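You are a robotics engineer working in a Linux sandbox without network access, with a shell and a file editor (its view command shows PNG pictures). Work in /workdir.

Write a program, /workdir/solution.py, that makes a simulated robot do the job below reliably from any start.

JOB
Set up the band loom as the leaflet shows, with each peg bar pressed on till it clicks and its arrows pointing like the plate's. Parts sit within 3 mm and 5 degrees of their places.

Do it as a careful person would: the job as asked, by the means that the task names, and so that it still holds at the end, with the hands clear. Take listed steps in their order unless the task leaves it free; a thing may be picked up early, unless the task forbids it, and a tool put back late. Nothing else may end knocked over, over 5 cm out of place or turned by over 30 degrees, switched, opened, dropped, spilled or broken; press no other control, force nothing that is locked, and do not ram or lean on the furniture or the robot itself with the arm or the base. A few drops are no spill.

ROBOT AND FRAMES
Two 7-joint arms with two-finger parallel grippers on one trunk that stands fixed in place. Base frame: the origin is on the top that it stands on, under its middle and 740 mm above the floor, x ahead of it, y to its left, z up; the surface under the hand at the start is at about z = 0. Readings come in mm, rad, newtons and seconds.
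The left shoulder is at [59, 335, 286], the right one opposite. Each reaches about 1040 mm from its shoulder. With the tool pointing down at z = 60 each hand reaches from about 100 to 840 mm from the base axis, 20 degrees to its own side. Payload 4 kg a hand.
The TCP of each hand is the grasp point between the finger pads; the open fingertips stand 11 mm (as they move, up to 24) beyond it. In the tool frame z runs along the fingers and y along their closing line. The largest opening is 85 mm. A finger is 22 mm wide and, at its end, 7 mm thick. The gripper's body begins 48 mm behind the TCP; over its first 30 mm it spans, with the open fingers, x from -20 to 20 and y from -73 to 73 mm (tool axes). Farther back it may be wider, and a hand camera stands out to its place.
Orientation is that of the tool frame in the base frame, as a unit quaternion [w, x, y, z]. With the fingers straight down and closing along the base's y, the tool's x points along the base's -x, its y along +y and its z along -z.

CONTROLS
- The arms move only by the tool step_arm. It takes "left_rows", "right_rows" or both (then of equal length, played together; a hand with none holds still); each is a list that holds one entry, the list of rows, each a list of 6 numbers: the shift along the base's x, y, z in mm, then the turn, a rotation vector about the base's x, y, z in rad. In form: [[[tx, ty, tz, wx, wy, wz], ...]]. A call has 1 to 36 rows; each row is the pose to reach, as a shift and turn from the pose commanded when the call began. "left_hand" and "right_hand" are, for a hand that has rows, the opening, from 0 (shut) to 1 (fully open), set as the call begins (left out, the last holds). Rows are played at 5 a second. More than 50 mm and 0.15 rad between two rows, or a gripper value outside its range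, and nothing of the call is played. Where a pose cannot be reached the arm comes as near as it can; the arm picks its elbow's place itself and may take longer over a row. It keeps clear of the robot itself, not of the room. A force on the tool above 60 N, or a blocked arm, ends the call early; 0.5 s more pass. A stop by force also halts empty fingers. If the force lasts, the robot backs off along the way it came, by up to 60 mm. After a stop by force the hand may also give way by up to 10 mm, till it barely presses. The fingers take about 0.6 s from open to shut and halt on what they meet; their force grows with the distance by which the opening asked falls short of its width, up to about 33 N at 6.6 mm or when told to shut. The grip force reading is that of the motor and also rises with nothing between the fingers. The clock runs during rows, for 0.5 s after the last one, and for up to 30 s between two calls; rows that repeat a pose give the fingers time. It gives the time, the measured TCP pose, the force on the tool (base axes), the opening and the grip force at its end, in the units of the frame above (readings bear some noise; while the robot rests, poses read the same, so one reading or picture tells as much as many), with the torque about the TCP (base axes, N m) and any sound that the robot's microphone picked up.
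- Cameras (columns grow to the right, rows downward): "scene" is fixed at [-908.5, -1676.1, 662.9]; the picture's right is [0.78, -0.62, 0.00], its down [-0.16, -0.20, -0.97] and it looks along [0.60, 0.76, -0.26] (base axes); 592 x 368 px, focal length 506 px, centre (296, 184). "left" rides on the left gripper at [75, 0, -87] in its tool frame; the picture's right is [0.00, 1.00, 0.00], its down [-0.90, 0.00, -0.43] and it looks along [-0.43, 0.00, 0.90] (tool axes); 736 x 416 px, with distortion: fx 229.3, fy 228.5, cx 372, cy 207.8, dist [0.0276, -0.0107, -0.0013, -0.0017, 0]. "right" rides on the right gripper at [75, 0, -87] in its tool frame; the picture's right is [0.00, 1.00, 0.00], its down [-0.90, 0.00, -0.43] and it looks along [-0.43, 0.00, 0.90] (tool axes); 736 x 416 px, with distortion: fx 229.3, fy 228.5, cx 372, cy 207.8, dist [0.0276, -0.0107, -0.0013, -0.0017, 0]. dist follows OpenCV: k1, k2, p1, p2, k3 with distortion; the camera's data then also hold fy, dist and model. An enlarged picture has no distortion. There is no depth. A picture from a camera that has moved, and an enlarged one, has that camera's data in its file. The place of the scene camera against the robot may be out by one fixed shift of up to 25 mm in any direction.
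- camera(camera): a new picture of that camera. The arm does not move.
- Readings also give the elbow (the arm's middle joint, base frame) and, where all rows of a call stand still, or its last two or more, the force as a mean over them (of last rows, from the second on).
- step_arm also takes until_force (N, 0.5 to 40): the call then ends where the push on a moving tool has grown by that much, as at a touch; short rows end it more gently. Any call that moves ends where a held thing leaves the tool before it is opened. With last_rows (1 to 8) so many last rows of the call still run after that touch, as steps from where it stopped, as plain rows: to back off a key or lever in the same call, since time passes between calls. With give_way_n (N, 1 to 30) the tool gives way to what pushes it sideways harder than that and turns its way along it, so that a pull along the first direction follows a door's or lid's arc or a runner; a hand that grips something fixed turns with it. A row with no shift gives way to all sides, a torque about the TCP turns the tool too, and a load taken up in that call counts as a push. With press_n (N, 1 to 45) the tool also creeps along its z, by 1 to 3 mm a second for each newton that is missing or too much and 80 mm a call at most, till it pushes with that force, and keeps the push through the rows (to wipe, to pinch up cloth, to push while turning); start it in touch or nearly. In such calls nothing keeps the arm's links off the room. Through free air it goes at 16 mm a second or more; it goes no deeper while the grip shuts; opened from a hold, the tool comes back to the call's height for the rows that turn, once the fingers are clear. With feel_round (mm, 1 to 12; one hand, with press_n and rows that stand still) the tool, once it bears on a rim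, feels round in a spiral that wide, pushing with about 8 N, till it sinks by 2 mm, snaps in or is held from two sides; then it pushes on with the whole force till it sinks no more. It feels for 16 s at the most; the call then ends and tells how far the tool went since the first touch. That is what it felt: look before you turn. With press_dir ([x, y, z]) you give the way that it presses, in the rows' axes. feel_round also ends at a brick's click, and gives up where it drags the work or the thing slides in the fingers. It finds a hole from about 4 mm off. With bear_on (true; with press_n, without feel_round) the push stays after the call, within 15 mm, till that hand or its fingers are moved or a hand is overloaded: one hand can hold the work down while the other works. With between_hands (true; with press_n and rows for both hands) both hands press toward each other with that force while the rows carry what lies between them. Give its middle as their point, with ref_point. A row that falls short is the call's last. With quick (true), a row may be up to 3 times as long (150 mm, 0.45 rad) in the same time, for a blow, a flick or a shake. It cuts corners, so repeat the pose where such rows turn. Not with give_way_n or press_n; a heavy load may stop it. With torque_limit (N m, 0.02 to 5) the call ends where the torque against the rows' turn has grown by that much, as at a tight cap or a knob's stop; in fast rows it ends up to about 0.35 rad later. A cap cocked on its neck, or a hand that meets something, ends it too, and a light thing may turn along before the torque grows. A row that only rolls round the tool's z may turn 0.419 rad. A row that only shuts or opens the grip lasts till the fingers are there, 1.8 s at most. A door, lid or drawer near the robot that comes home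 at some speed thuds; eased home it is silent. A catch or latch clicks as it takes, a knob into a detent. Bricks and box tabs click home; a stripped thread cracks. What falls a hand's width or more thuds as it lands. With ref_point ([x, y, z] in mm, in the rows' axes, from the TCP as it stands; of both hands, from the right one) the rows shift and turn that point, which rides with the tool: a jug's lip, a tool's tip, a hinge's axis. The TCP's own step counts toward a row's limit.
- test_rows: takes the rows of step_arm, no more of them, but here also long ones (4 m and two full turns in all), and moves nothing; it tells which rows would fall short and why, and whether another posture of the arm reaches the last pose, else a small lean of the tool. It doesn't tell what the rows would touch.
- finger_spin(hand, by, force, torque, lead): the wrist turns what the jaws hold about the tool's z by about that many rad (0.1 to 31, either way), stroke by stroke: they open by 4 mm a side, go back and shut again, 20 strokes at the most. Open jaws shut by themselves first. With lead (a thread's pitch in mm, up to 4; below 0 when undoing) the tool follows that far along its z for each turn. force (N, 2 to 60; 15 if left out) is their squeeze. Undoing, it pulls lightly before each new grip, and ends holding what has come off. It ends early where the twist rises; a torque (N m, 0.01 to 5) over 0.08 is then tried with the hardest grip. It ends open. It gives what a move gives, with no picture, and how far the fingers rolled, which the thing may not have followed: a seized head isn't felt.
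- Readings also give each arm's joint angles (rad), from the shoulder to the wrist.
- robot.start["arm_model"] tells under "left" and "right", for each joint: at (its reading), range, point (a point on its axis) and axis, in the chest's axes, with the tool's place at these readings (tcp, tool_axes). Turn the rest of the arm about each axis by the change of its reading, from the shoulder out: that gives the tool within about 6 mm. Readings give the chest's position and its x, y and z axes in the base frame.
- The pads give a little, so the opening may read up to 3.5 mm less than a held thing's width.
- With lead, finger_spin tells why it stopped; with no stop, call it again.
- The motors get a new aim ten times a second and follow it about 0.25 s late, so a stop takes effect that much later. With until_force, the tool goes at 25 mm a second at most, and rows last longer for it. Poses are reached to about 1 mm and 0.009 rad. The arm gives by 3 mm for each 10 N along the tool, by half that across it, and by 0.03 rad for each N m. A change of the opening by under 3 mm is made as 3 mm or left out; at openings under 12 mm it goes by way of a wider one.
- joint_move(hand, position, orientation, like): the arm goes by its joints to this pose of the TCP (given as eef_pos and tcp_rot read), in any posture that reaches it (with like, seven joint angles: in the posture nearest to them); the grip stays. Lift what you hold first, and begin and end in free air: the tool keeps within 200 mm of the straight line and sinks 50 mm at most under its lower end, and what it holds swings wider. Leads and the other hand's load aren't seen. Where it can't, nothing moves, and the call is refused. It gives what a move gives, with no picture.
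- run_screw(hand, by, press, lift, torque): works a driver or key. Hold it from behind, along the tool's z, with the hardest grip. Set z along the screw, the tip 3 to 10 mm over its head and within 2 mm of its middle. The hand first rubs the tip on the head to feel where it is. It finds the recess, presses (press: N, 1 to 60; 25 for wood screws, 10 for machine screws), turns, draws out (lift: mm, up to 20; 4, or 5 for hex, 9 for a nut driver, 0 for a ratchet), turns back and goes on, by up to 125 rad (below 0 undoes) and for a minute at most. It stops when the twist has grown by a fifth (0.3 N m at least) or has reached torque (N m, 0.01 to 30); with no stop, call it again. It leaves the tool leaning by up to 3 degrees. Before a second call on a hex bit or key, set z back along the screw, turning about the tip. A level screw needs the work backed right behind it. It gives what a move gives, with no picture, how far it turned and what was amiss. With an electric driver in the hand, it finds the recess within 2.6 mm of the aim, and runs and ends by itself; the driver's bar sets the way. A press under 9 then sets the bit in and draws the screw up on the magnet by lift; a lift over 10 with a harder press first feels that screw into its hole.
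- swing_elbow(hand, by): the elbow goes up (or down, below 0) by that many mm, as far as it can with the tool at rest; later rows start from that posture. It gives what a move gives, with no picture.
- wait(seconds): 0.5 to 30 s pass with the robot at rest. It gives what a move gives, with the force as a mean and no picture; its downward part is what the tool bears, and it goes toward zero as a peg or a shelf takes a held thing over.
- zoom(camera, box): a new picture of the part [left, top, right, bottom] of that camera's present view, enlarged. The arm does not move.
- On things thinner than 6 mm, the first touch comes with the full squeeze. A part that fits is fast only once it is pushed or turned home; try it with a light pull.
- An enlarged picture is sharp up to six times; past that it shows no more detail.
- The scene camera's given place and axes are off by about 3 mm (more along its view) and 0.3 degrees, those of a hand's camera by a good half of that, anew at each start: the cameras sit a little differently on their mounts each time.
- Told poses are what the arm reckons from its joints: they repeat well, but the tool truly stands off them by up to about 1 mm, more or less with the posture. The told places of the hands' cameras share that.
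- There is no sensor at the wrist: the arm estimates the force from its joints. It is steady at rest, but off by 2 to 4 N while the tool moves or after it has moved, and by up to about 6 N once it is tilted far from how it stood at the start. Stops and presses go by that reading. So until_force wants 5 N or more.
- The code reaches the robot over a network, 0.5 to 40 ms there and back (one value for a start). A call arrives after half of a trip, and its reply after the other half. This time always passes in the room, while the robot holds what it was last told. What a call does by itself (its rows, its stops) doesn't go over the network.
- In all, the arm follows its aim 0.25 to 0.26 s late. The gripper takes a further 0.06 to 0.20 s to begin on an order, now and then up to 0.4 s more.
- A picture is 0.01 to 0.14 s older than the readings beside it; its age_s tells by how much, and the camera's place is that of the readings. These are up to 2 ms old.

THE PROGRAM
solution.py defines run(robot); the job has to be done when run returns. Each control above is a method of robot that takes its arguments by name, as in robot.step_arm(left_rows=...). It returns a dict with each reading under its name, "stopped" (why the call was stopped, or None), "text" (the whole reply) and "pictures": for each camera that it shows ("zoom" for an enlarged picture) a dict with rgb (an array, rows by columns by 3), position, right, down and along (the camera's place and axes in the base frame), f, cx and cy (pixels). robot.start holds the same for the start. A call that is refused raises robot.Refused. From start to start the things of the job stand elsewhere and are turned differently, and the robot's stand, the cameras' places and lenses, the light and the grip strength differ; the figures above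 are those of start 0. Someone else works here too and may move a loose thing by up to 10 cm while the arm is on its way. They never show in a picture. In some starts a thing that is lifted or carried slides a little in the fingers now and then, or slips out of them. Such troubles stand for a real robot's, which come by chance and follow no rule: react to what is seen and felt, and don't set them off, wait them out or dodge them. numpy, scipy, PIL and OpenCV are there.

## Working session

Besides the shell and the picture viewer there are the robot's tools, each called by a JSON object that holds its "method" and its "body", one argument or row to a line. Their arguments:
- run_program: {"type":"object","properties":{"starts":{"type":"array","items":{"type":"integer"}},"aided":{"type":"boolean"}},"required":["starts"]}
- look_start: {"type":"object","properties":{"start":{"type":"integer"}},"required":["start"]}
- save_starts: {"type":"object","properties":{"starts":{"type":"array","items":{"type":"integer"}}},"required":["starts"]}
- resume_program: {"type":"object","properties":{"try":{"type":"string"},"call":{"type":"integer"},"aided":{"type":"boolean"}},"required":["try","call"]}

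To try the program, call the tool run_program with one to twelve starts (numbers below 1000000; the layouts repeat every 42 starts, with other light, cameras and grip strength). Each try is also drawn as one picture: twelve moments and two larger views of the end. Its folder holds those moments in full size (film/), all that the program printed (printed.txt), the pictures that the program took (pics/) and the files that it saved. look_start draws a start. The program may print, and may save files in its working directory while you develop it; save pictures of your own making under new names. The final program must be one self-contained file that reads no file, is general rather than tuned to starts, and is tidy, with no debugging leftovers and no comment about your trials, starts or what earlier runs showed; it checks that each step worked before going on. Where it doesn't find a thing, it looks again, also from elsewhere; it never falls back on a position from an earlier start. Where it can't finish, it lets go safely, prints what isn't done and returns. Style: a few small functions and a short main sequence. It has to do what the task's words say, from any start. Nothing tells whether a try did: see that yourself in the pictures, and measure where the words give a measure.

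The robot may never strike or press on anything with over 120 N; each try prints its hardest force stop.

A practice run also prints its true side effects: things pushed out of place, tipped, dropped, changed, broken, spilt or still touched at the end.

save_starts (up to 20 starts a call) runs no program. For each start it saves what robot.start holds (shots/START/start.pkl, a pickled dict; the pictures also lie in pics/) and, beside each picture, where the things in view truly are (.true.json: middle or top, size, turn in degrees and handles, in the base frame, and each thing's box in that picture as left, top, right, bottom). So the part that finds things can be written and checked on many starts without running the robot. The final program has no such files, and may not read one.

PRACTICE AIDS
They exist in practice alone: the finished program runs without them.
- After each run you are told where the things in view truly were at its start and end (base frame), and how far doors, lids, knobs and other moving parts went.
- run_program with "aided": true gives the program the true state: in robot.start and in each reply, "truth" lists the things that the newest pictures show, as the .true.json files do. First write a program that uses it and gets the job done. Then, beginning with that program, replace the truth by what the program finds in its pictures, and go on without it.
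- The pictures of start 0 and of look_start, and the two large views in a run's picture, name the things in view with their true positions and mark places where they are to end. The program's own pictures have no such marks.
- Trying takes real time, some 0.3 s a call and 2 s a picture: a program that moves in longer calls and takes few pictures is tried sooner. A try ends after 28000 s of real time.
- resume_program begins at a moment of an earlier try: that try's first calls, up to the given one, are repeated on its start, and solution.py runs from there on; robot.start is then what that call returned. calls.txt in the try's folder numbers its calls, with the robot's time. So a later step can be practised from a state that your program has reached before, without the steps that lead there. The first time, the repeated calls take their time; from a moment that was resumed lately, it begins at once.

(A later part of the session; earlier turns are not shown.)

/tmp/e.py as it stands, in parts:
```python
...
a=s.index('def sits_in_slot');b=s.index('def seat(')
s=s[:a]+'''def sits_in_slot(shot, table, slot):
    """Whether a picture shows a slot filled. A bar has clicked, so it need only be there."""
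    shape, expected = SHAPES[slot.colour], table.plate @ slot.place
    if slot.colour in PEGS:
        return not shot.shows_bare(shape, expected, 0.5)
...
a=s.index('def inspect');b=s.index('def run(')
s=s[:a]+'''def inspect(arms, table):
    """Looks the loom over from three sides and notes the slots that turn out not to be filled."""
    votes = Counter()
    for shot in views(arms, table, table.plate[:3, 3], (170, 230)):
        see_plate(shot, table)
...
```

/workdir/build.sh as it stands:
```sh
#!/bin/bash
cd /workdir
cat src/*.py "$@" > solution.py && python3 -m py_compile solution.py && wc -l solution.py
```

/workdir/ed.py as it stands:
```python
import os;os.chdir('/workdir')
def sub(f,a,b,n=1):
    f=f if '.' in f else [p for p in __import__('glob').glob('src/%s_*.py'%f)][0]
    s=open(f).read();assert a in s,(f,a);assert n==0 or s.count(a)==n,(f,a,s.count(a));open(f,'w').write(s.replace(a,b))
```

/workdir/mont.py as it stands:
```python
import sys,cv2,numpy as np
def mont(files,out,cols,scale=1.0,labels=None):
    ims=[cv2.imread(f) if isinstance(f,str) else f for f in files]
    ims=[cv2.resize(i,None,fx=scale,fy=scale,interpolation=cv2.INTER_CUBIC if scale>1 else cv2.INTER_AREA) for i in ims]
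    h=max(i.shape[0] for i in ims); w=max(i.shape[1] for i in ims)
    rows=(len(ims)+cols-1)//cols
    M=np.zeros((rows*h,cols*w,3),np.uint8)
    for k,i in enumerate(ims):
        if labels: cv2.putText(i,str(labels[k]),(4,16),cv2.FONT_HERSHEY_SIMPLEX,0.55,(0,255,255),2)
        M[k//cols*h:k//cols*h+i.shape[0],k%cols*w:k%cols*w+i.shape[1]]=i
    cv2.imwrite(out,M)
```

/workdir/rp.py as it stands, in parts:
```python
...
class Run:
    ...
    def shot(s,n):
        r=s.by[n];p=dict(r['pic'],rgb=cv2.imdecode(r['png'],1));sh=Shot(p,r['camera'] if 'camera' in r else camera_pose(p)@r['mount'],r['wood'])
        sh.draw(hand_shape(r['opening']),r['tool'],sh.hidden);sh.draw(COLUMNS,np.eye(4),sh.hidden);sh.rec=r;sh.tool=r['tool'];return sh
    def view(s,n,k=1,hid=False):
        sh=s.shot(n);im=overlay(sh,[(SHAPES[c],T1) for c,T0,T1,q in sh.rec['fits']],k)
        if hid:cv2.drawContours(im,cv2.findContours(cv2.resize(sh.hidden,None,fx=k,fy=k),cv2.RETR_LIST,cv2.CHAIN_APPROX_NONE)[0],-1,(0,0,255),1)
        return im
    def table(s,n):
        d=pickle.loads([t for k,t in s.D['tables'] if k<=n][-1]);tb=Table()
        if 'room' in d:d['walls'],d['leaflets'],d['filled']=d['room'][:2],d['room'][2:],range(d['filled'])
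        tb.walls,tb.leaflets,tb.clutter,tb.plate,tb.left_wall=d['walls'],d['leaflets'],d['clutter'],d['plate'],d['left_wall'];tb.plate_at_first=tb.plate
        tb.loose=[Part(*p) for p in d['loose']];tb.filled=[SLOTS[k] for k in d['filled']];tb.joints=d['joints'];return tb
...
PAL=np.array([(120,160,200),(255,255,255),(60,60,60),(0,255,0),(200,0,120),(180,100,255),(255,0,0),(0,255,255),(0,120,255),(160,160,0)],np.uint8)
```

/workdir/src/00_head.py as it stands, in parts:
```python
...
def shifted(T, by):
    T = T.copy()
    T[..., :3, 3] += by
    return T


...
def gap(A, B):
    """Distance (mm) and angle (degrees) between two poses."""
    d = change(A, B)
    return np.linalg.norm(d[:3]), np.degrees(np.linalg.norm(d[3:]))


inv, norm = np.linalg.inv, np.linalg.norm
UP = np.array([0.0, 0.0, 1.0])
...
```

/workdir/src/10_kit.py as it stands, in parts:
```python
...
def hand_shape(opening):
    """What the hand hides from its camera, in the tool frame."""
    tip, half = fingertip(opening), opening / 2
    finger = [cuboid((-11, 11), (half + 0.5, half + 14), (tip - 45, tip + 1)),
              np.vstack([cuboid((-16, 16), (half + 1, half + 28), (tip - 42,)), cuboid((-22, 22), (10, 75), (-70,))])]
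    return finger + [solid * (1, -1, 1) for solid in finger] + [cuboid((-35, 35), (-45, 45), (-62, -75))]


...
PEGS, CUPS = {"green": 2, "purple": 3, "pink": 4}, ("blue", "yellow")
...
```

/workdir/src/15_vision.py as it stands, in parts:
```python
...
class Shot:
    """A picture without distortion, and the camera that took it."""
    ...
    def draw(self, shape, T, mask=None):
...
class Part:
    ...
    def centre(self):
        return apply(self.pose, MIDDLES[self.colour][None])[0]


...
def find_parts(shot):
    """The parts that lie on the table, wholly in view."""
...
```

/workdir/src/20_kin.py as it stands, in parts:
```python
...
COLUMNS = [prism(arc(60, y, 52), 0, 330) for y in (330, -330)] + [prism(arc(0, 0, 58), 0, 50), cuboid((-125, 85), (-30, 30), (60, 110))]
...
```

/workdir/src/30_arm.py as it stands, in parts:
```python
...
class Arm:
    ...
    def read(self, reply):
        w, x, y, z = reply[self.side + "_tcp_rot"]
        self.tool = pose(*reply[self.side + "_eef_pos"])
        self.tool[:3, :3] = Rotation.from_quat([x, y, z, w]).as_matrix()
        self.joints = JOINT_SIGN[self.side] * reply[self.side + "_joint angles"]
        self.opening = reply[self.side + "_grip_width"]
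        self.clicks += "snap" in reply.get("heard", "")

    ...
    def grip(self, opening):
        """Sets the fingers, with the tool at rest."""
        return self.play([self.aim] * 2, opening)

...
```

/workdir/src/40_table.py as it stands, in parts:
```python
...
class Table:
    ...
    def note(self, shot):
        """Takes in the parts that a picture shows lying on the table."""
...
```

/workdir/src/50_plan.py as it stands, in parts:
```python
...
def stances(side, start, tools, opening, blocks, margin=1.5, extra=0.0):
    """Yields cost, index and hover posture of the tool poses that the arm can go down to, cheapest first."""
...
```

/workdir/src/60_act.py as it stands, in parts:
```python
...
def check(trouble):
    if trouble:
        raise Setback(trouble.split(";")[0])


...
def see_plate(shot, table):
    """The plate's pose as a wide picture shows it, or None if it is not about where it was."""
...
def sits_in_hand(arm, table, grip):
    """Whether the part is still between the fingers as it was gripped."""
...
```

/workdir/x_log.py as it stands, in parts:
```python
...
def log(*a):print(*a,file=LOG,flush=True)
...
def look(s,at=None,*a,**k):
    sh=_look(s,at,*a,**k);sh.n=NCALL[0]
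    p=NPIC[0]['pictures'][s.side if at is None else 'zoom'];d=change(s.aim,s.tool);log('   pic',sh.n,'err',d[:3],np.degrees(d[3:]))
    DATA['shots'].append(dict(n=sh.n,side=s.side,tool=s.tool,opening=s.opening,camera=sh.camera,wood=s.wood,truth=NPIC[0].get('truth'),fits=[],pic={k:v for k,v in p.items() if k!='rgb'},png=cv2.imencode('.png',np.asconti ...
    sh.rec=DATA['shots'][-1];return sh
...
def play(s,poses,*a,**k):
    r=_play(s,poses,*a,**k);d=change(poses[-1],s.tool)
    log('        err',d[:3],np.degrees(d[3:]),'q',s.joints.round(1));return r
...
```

View /workdir/v/a0.png

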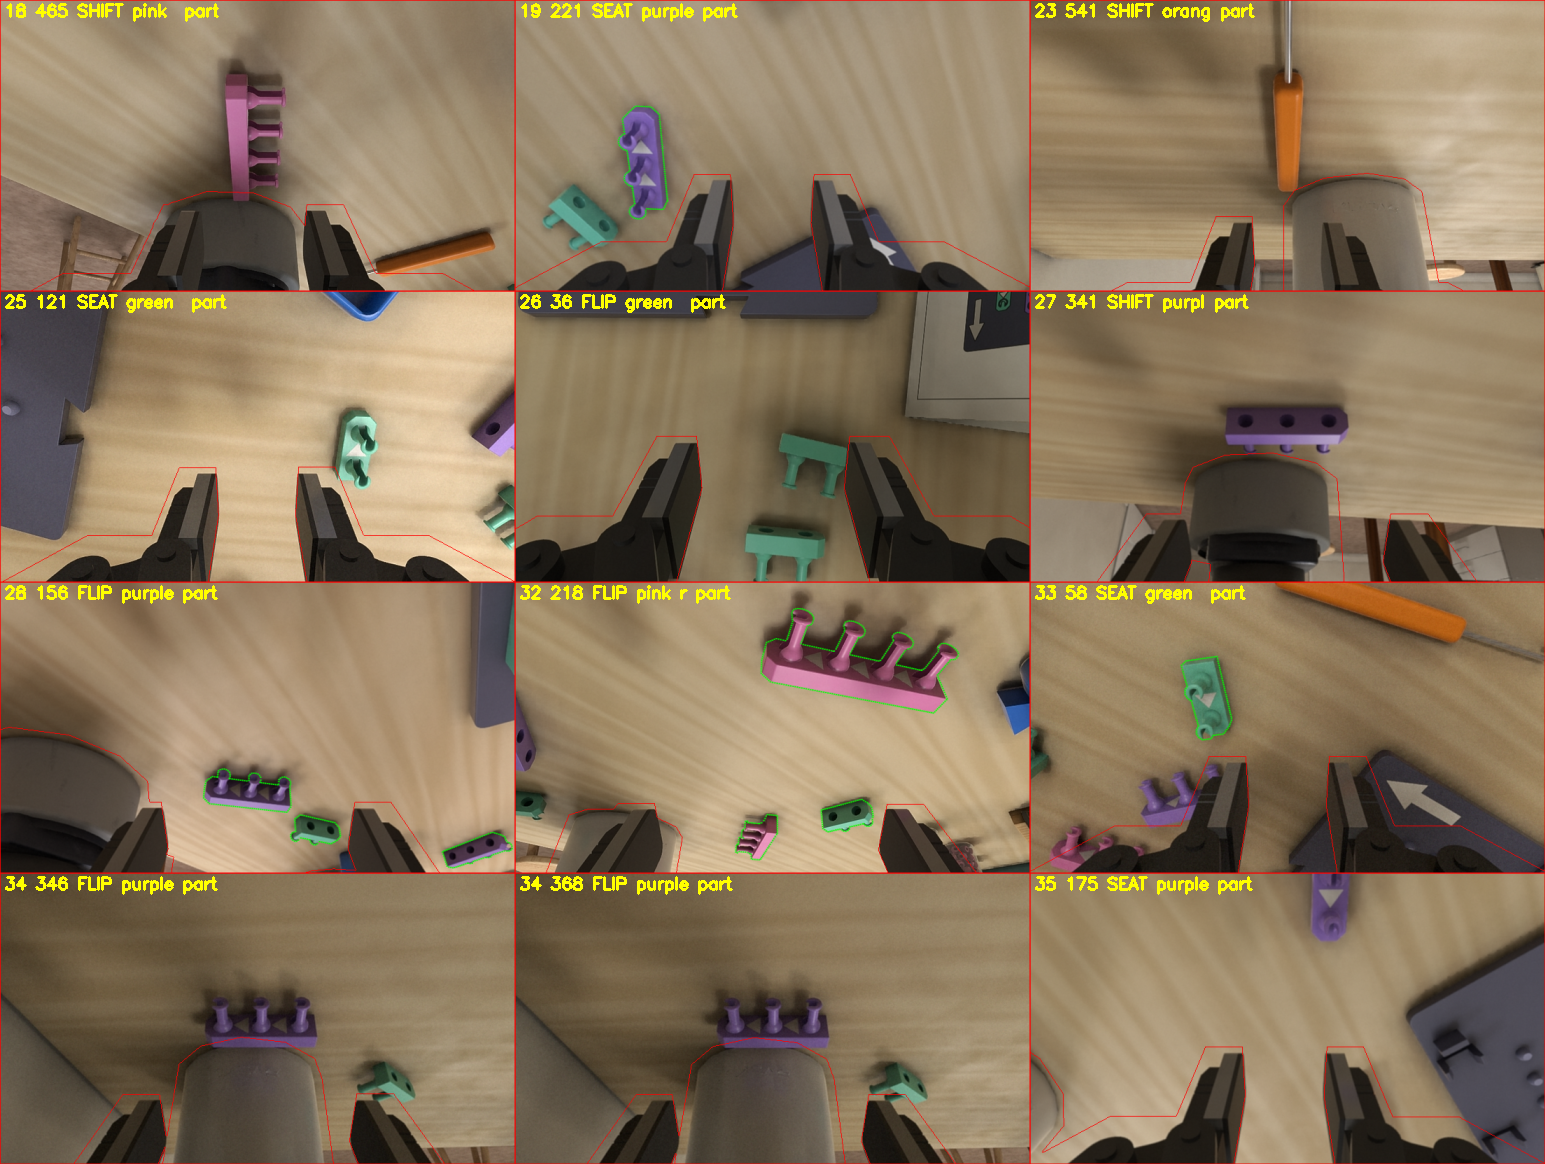

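View /workdir/v/a1.png

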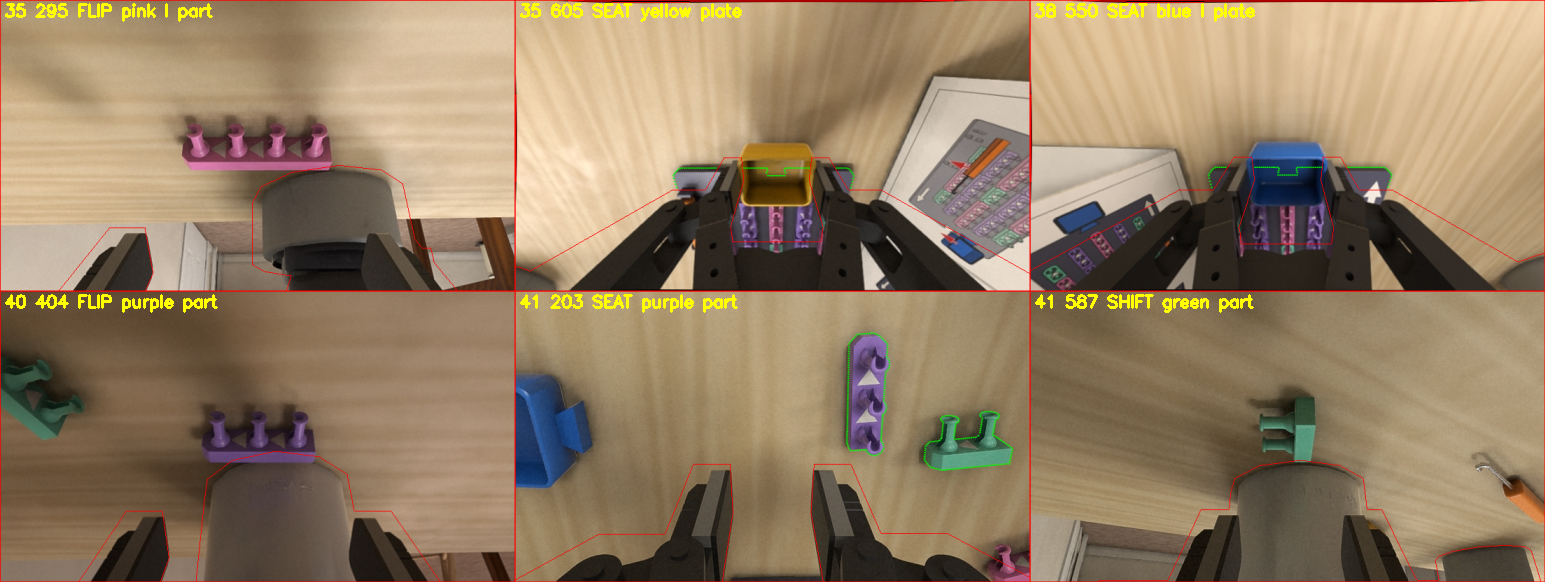

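```bash
cd /workdir; cat lib.py; cat > t.py <<'E'
from rp import *
cases=[('023_start18',465),('023_start23',541),('023_start27',341),('024_start34',346),('024_start35',295),('024_start40',404),('024_start41',587)]
ims=[]
for name,n in cases:
    R=Run(name);r=R.by[n];p=dict(r['pic'],rgb=cv2.imdecode(r['png'],1));sh=Shot(p,r['camera'],r['wood'])
    sh.draw(hand_shape(r['opening']),r['tool'],sh.hidden)
    f=find_parts(sh);tr=[(t['name'][:6],t['centre'][:2]) for t in r['truth'] if f and norm(np.array(t['centre'])-f[0].centre)<20]
    print(name,[(q.colour,q.centre[:2].round(1).tolist(),round(q.score,2)) for q in f],tr)
    ims.append(PAL[sh.labels][...,::-1].copy())
mont(ims,'v/a.png',4,0.5,[c[1] for c in cases])
E
python3 t.py; for s in 35 38; do grep -B12 'SETBACK the plate' runs/024_start$s/log.txt | grep -v ' err' | cut -c1-160; done
```

```text
import glob,pickle,time,os
os.environ["OMP_NUM_THREADS"]=os.environ["OPENBLAS_NUM_THREADS"]="1"
for f in sorted(glob.glob('/workdir/src/*.py')): exec(compile(open(f).read(),f,'exec'))
from mont import mont
np.set_printoptions(precision=2,suppress=True,linewidth=160)
def load(s): return pickle.load(open(f'/workdir/runs/010_start{s}/shots.pkl','rb'))
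def overlay(shot,items=(),k=1,dbg=False,crop=None):
    im=cv2.resize(np.clip(shot.rgb,0,255).astype(np.uint8)[...,::-1],None,fx=k,fy=k,interpolation=cv2.INTER_CUBIC).copy()
    for shape,T in items:
        p,n=shot.outline(shape,T,3.0/k)
        for u in (shot.project(p)+.5)*k-.5: cv2.circle(im,tuple(np.round(u*16).astype(int).tolist()),8,(0,255,0),-1,cv2.LINE_AA,4)
    if crop is not None:
        c=((shot.project(crop[0][None])[0]+.5)*k).astype(int);h=crop[1]
        im=cv2.getRectSubPix(im,(2*h,2*h),(float(c[0]),float(c[1])))
    return im
def six(T): 
    return np.r_[T[:3,3],Rotation.from_matrix(T[:3,:3]).as_euler('ZYX',degrees=True)]
from scipy.optimize import least_squares
def handeye(S,side,shape=None,show=False):
    """multi-view reference: returns mount (camera frame), plate pose, residuals"""
    P=[p for p in S if p['side']==side];w=wood_tint(P[0]['rgb']);V=[]
    for p in P:
        t=[t for t in p['truth'] if t['name']=='loom plate']
        if not t:continue
        sh=Shot(p,w,np.eye(4));T0=pose(*t[0]['centre'][:2],yaw=t[0]['yaw'])
        T,q=sh.fit(shape or SHAPES['plate'],'plate',T0,(20,20,20,.3,.3,.3),(8,5,3,3,3))
        if p['name']=='c':V.append((sh.camera,inv(sh.camera)@T,T0,q,sh.debug))
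    if not V:return None
    def res(x):
        X=twist(x[:6]);Pl=pose(x[6],x[7],0,yaw=x[8])@np.eye(4)
        Pl=V[0][2]@Pl
        return np.r_[np.concatenate([change(Pl,c@X@m)*(1,1,1,150,150,150) for c,m,*_ in V]),x[:3]/10,x[3:6]*60]
    r=least_squares(res,np.zeros(9))
    return twist(r.x[:6]),V[0][2]@pose(r.x[6],r.x[7],0,yaw=r.x[8]),r,V,w
NOM=pose(75.1,-.09,-87.58,90,0,-25.48)
TN={'green':'short peg bar','purple':'medium peg bar','pink':'long peg bar','blue':'band cup','yellow':'band cup','orange':'band hook','plate':'loom plate'}
def shots_of(s,names='s'):
    S=load(s);out=[];W={};M={}
    for p in S:
        side=p['side']
        if side not in W:
            W[side]=wood_tint(p['rgb']);h=handeye(S,side);M[side]=h[0] if h else np.eye(4)
        if p['name'] in names:
            sh=Shot(p,W[side],M[side]);sh.draw(hand_shape(85),Shot(p,0,np.eye(4)).camera@inv(NOM),sh.hidden);sh.draw(COLUMNS,np.eye(4),sh.hidden);sh.side=side;out.append(sh)
    from truth import things
    T={(t['name'],tuple(t['centre'])):t for p in S for t in p['truth']}
    T.update({(t['name'],tuple(t['centre'])):t for t in things(s)})
    return out,list(T.values())
def judge(p,T):
    c=p.centre if p.colour!='orange' else apply(p.pose,np.array([[27,1,7.]]))[0]
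    ts=[t for t in T if t['name']==TN[p.colour]]
    if not ts:return 999,0,0
    t=min(ts,key=lambda t:norm(np.array(t['centre'][:2])-c[:2]));e=six(p.pose)
    return norm(np.array(t['centre'][:2])-c[:2]),(e[3]-t['yaw']+180)%360-180,e[5]
def drawmap(shots,blocks,k=2):
    V=[from_above(sh) for sh in shots];d=np.array([np.where(l<0,1e9,norm(GRID-sh.camera[:3,3],axis=-1)) for (r,l),sh in zip(V,shots)])
    im=np.take_along_axis(np.array([r for r,l in V]),d.argmin(0)[None,...,None],0)[0];im[d.min(0)>1e8]=0
    im=cv2.resize(im.astype(np.uint8)[::-1,::-1,::-1],None,fx=k,fy=k).copy()
    for b in blocks:
        R=b[:9].reshape(3,3);P=(cuboid(*[(-h,h) for h in b[12:15]+b[15]])+b[9:12])@R.T
        if abs(R[2,2])<.99 and b[15]==0:P=(cuboid((-b[12],),(-b[13],b[13]),(-135,b[14]))+b[9:12])@R.T
        uv=np.c_[(GRID[0,-1,1]-P[:,1])/CELL+.5,(GRID[-1,0,0]-P[:,0])/CELL+.5]*k-.5
        cv2.polylines(im,[cv2.convexHull(np.round(uv).astype(np.int32))],True,(0,255,0),1)
    return im[60:,60:-80]
023_start18 [('pink', [86.5, 67.5], 0.94)] [('long p', [87.0, 67.0])]
023_start23 [('orange', [153.8, 381.1], 0.92)] []
023_start27 [('purple', [91.9, -2.2], 0.92)] [('medium', [92.0, -3.0])]
024_start34 [('purple', [135.0, 316.9], 0.95)] [('medium', [135.0, 317.0])]
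024_start35 [('pink', [95.9, 50.1], 0.95)] [('long p', [95.0, 50.0])]
024_start40 [('purple', [135.3, 338.9], 0.95)] [('medium', [135.0, 339.0])]
024_start41 [('green', [136.8, 384.3], 0.95)] []
  #607 t898.0 step_ l n3  [410.8 283.3  90.3] F [0.3 0.4 1.8] w 53.9 37.0  
  #608 t902.7 step_ l n20  [312.9 614.2  91.5] F [-0.8 -1.4  1.6] w 53.9 36.9  
  #609 t903.8 step_ l n3  [313.  613.9  57.6] F [-1.3 -0.6  1.9] w 53.9 36.9  
  #610 t905.7 step_ l n6 {'until_force': 8} [313.  613.8  31.1] F [ 1.  -1.3  1.5] w 53.9 36.5  
  #611 t906.8 step_ l n2 {'left_hand': 0.8} [313.1 613.9  31.5] F [ 1.  -1.4  1.8] w 67.6 0.1  
  #612 t908.6 step_ l n6  [313.2 614.3  91.4] F [ 0.3 -0.2  0.5] w 67.9 0.1  
!! SETBACK the plate is not where it was ['make_move', 'make_move', 'seat', 'check']
  #552 t807.9 step_ l n3  [ 407.2 -216.7   89.4] F [ 0.2  1.2 -1.4] w 54.0 36.6  
  #553 t809.4 step_ l n5  [ 248.5 -348.6   91. ] F [0.2 1.1 0.1] w 54.0 36.3  
  #554 t810.7 step_ l n3  [ 249.1 -348.1   57.5] F [0.3 1.9 1.1] w 54.0 36.4  
  #555 t812.4 step_ l n6 {'until_force': 8} [ 248.7 -347.8   30.6] F [-0.3  2.1  0.8] w 54.0 37.1  
  #556 t813.6 step_ l n2 {'left_hand': 0.8} [ 248.7 -347.8   30.8] F [-0.3  2.1  1. ] w 68.0 0.2  
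  #557 t815.3 step_ l n6  [ 249.1 -347.7   90.7] F [ 0.   0.6 -1.4] w 67.6 0.0  
!! SETBACK the plate is not where it was ['make_move', 'make_move', 'seat', 'check']
```

View /workdir/v/a.png

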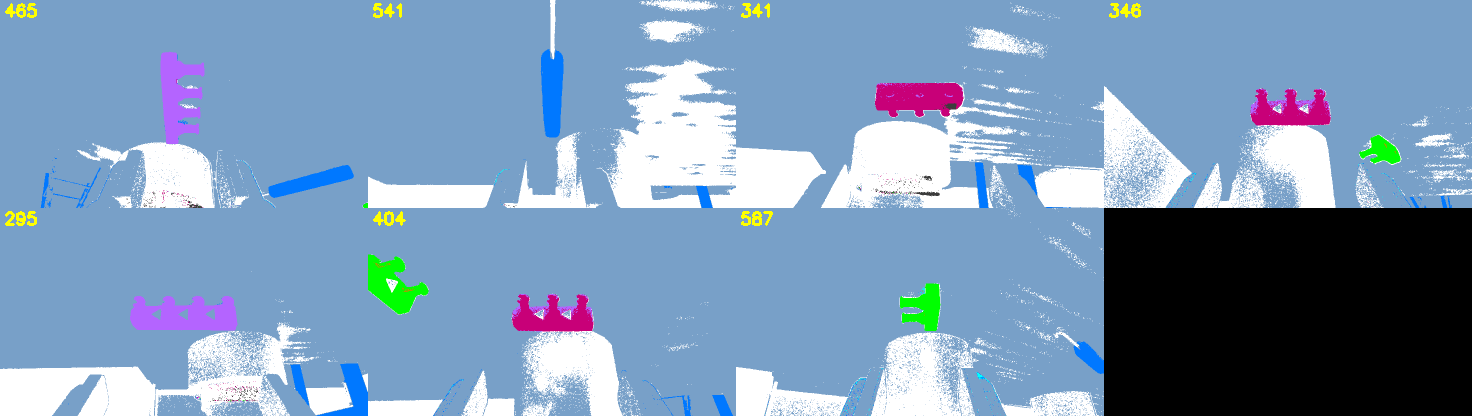

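```bash
cd /workdir; python3 - <<'E'
from ed import sub
sub('30','''    def look(self, at=None, span=75.0, hide_load=True):
        """A wide picture, or an enlarged one that shows at least this span round a point."""''','''    def look(self, at=None, span=75.0, close=False):
        """A wide picture, or an enlarged one that shows at least this span round a point.

        The robot and its load are masked; in a close look at a part, only the hand is.
        """''')
sub('30','''        shot.draw(COLUMNS, np.eye(4), shot.hidden)
        if self.load and hide_load:
''','''        if not close:
            shot.draw(COLUMNS, np.eye(4), shot.hidden)
        if self.load and not close:
''')
sub('60','55, hide_load=False)','55, close=True)')
sub('60','table.note(arm.look(part.centre)):','table.note(arm.look(part.centre, close=True)):')
E
grep -n hide_load *.py src/*.py | grep -v solution; cat > t.py <<'E'
from rp import *
import re
for d in sorted(glob.glob('runs/02[034]*')):
    L=open(d+'/log.txt').read()
    for blk in L.split('\n== ')[1:]:
        h=blk.split('\n')[0]
        if not re.match('SEAT (blue|yellow)',h):continue
        v=[np.array(x.split(),float) for x in re.findall(r'\[([^\]]*)\]',h)]
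        if abs((v[2][3]-v[0][3]+180)%360-180)>90:
            print(d[5:],h[:17],re.findall(r'plate d (\[.*?\] agr\S+)',blk)[:3],'feel' in blk,re.findall('SETBACK (.{20})',blk))
E
python3 t.py | sed 's/  */ /g' | cut -c1-230
```

```text
023_start19 SEAT yellow left ['[ 0.4 -2.27 0.01 0.07 -0. -0. ] agr0.80', '[ 0.07 0.02 -0.13 -0.03 -0.01 0. ] agr1.00', '[ 0.5 -0.45 -0.2 -0.2 -0.02 0. ] agr0.86'] False []
023_start23 SEAT yellow left ['[ 0.97 -1.35 -0.1 0.36 -0.02 -0. ] agr0.81', '[-0.16 0.41 0.01 0.09 -0. -0.01] agr1.00', '[ 0.04 0.19 -0.22 -0.49 -0.02 0. ] agr0.85'] True []
023_start27 SEAT blue left [ ['[-1.67 -0.62 -0.49 -0.03 0.05 0.01] agr1.00', '[ 0.25 0.21 -0.47 -0.09 0.05 0.01] agr1.00', '[ 0.11 -0.08 -0.26 0.37 0.03 0. ] agr1.00'] True []
024_start28 SEAT yellow left ['[ 0.39 -0.07 -0.43 -0.11 -0.04 0.01] agr0.88', '[-0.27 -0.07 -0.38 0.07 -0.04 0. ] agr0.93', '[-0. -0.05 -0.34 0.37 -0.04 0. ] agr0.86'] True []
024_start35 SEAT yellow left ['[ 0.15 -0.41 -0.53 -0.39 -0.05 0.01] agr0.87', '[0. 0. 0. 0. 0. 0.] agr0.00', '[ 0.35 -0.23 -0.38 0.34 -0.06 -0.09] agr0.81'] False ['the plate is not whe']
024_start35 SEAT yellow left ['[-0.66 0.16 -0.34 -0.17 -0.03 0.01] agr0.88', '[ 0.2 0.73 -0.39 0.22 -0.04 0.01] agr1.00', '[ 1.89 0.43 -0.27 -0.86 -0.03 0. ] agr1.00'] True []
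024_start38 SEAT blue left [ ['[-0.71 -0.71 -0.45 0.15 0.05 0. ] agr1.00', '[0. 0. 0. 0. 0. 0.] agr0.00', '[ 1.3 0.72 -0.49 -0.24 -0.02 -0.05] agr0.75'] False ['the plate is not whe']
024_start38 SEAT yellow right ['[ 1.71 -0.7 -0.12 -0.74 -0.03 -0.01] agr1.00', '[-0.71 1.01 -0.06 0.54 -0.01 -0.01] agr1.00', '[-1.07 0.34 -0.13 0.51 -0.01 0. ] agr0.85'] True []
```

```bash
cd /workdir; python3 - <<'E'
from ed import sub
sub('50','''            tool = part.pose @ grip.tool
            for cost, _, posture in stances(arm.side, arm.joints, tool[None], grip.opening, blocks, grip.margin):
                yield cost + grip.cost + 3 * sum(max(gap(tool, failed)) < 12 for failed in table.failed), grip, posture
''','''            tool = part.pose @ grip.tool
            failures = sum(max(gap(tool, failed)) < 12 for failed in table.failed)
            if failures < 3:
                for cost, _, posture in stances(arm.side, arm.joints, tool[None], grip.opening, blocks, grip.margin):
                    yield cost + grip.cost + 3 * failures, grip, posture
''')
sub('60','''def seat(arms, table, move):''','''def line_up(arm, goal, height):
    """Moves across till the hand is over a goal, then down to a height above it."""
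    check(arm.play([shifted(goal, z * UP) for z in (arm.tool[2, 3] - goal[2, 3], height, height)]))


def seat(arms, table, move):''')
sub('60','''    for height in (30, 18):
        plate = see_plate(arm.look(), table)
        check(plate is None and "the plate is not where it was")
        goal = plate @ slot.place @ inv(arm.in_hand)
        check(arm.play([shifted(goal, z * UP) for z in (arm.tool[2, 3] - goal[2, 3], height, height)]))
        if height == 30:
            check(not sits_in_hand(arm, table, move.grip) and "the part has slid in the fingers")
''','''    plate = see_plate(arm.look(), table)
    check(plate is None and "the plate is not where it was")
    line_up(arm, plate @ slot.place @ inv(arm.in_hand), 30)
    check(not sits_in_hand(arm, table, move.grip) and "the part has slid in the fingers")
    closer = see_plate(arm.look(), table)
    check(closer is None and slot.colour not in CUPS and "the plate is not where it was")    # a cup may hide it
    goal = (plate if closer is None else closer) @ slot.place @ inv(arm.in_hand)
    line_up(arm, goal, 18)
''')
E
./build.sh x_log.py; python3 t_end.py 024 | cut -c1-250 | sed "s/('BAD', \[.*\])//"; grep '^!!\|^==' runs/024_start41/log.txt | cut -c1-170 | grep -B1 -A0 SETBACK | grep -v '^--'
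```

```text
1848 solution.py
024_start28  ....F..D...F.D..SS...S.DSDSD {'part is not where it w': 1, 'part has slid in the f': 1, 'held thing left the to': 2} askew 0 feel 1 jm 7
024_start29  .D.............S.DDD  askew 0 feel 0 jm 3   cpu43
024_start30  ...D........S...S.DDD  askew 0 feel 0 jm 15   cpu46
024_start31 OK ...............DDD  askew 0 feel 0 jm 8   cpu40
024_start32  .....D.F.......S.S.SDDD {'part is not where it w': 1} askew 0 feel 1 jm 5   cpu48
024_start33  .D..........S....DDD {'part is not where it w': 1} askew 0 feel 0 jm 9   cpu47
024_start34  FF..........FFFFFFFFFFFFFFFFFFFFFFFFFFFFFFFFFFFFFFFFFFFFFFFFFFFFFFFFFFFFFFFFFFFFFFFFFFFFFFFFFFF {'part is not where it w': 83} ask
024_start35  .....D...FSF.....S..DDDD {'part is not where it w': 2, 'ped (right hand): the ': 1, 'plate is not where it ': 1} askew 0 feel 2 jm 10   cpu52
024_start38  ...........S..S..DDDDD {'plate is not where it ': 1} askew 0 feel 2 jm 13   cpu47
024_start40  .....SD.FF...DFF.FFFFFFFFFFFFFFFFFFFFFFFFFFFFFFFFFFFFFFFFFFFFFFFFFFFFFFFFFFFFFFFFFFFFFFFFFFFFFFFFF {'held thing left the to': 4, '
024_start41  ....D..D...D...S.SFSDSDSSSSSS.DDSD {'part is not where it w': 6, 'held thing left the to': 2, 'part has slid in the f': 2} askew 1 feel 1 jm 5   cpu73
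== SEAT purple left [ 267. -190.    0.  -90.   -0.   -0.] -> [333. -12.   8. -89.   0.   0.] tool [ 267. -190.   28.  -90.   -0.  180.] cost1.2 filled 5 cpu21
!! SETBACK the part is not where it was ['make_move', 'make_move', 'take', 'lies_as_expected']
== FLIP green left [ 272. -300.    8.  164.   -0.   90.] -> [ 230. -152.    0. -120.    0.   -0.] tool [ 277. -284.   27. -106.  -30. -180.] cost3.6 filled 7 cpu25
!! SETBACK stopped in row 9 (left hand): the held thing left the tool ['make_move', 'make_move', 'put_down', 'go_over', 'travel', 'check']
== SEAT pink right [ 480. -252.    0. -180.    0.   -0.] -> [301. -11.   8. -89.   0.   0.] tool [ 480. -252.   28.    0.   -0. -180.] cost1.8 filled 8 cpu28
!! SETBACK the part has slid in the fingers ['make_move', 'make_move', 'seat', 'check']
== SEAT pink right [ 480. -250.   -0. -180.    0.   -0.] -> [300. -11.   8. -89.   0.   0.] tool [ 480. -250.   28. -180.    0.  180.] cost3.8 filled 8 cpu30
!! SETBACK the part has slid in the fingers ['make_move', 'make_move', 'seat', 'check']
== FLIP green left [ 178. -139.    8.    7.   -0.   90.] -> [ 205. -127.    0.  -90.    0.   -0.] tool [ 180. -154.   27.  -83.   10.  180.] cost6.0 filled 12 cpu45
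!! SETBACK stopped in row 15 (left hand): the held thing left the tool ['make_move', 'make_move', 'put_down', 'go_over', 'travel', 'check']
== SHIFT green left [ 142.  373.    8. -150.    0.   90.] -> [ 261.  262.    8. -150.    0.   90.] tool [150. 391.  28.  30.  39. 180.] cost9.8 filled 14 cpu56
!! SETBACK the part is not where it was ['make_move', 'make_move', 'take', 'lies_as_expected']
== SHIFT green left [ 142.  372.    8. -150.   -0.   90.] -> [255. 261.   8. 180.  -0.  90.] tool [137. 383.  28.  30.  39. 180.] cost11.0 filled 14 cpu58
!! SETBACK the part is not where it was ['make_move', 'make_move', 'take', 'lies_as_expected']
== SHIFT green left [ 142.  372.    8. -150.   -0.   90.] -> [ 266.  267.    8. -120.   -0.   90.] tool [151. 385.  27.   8.  39. 180.] cost12.2 filled 14 cpu61
!! SETBACK the part is not where it was ['make_move', 'make_move', 'take', 'lies_as_expected']
== SHIFT green left [ 142.  372.    8. -150.   -0.   90.] -> [ 266.  267.    8. -120.   -0.   90.] tool [167. 384.  28.   8.  39. 180.] cost12.9 filled 14 cpu63
!! SETBACK the part is not where it was ['make_move', 'make_move', 'take', 'lies_as_expected']
== SHIFT green left [ 142.  372.    8. -150.    0.   90.] -> [249. 263.   8. 150.   0.  90.] tool [163. 398.  28.  30.  39. 180.] cost10.8 filled 14 cpu65
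!! SETBACK the part is not where it was ['make_move', 'make_move', 'take', 'lies_as_expected']
```

```bash
cd /workdir; cat > t_slid.py <<'E'
from rp import *
import sys,re
ims=[];labs=[]
for d in sorted(sum([glob.glob('runs/%s*'%a) for a in sys.argv[1:]],[])):
    L=open(d+'/log.txt').read().split('\n');R=None
    for i,l in enumerate(L):
        if l.startswith('sits_in_hand False'):
            n=[int(x.split()[1]) for x in L[max(0,i-10):i] if x.startswith('   pic')][-1]
            R=R or Run(d[5:]);ims.append(R.view(n,1,True));labs.append(f'{d[-2:]} {n}')
            print(d[5:],L[i-1][:90],[x for x in L[i-6:i] if x.startswith('  #')][-1].split(' w ')[1])
if ims:mont(ims[:12],'v/a.png',3,0.7,labs[:12])
E
python3 t_slid.py 023 024
```

```text
023_start25    fit 172 purple d [ 4.66 -0.44  0.   -0.    0.    0.  ] agr0.68 8.1 37.8  
023_start25    fit 356 pink d [-7.02 -0.18 -0.01  0.   -0.    0.  ] agr0.74 8.1 37.5  
024_start28    fit 213 purple d [-3.84 -0.75  0.01  0.   -0.    0.  ] agr0.37 7.9 31.3  
024_start41    fit 318 pink d [-3.67 -0.12 -0.    0.   -0.    0.  ] agr0.88 8.0 36.8  
024_start41    fit 341 pink d [ 3.68  0.06 -0.01  0.    0.    0.  ] agr0.98 8.0 37.2  
```

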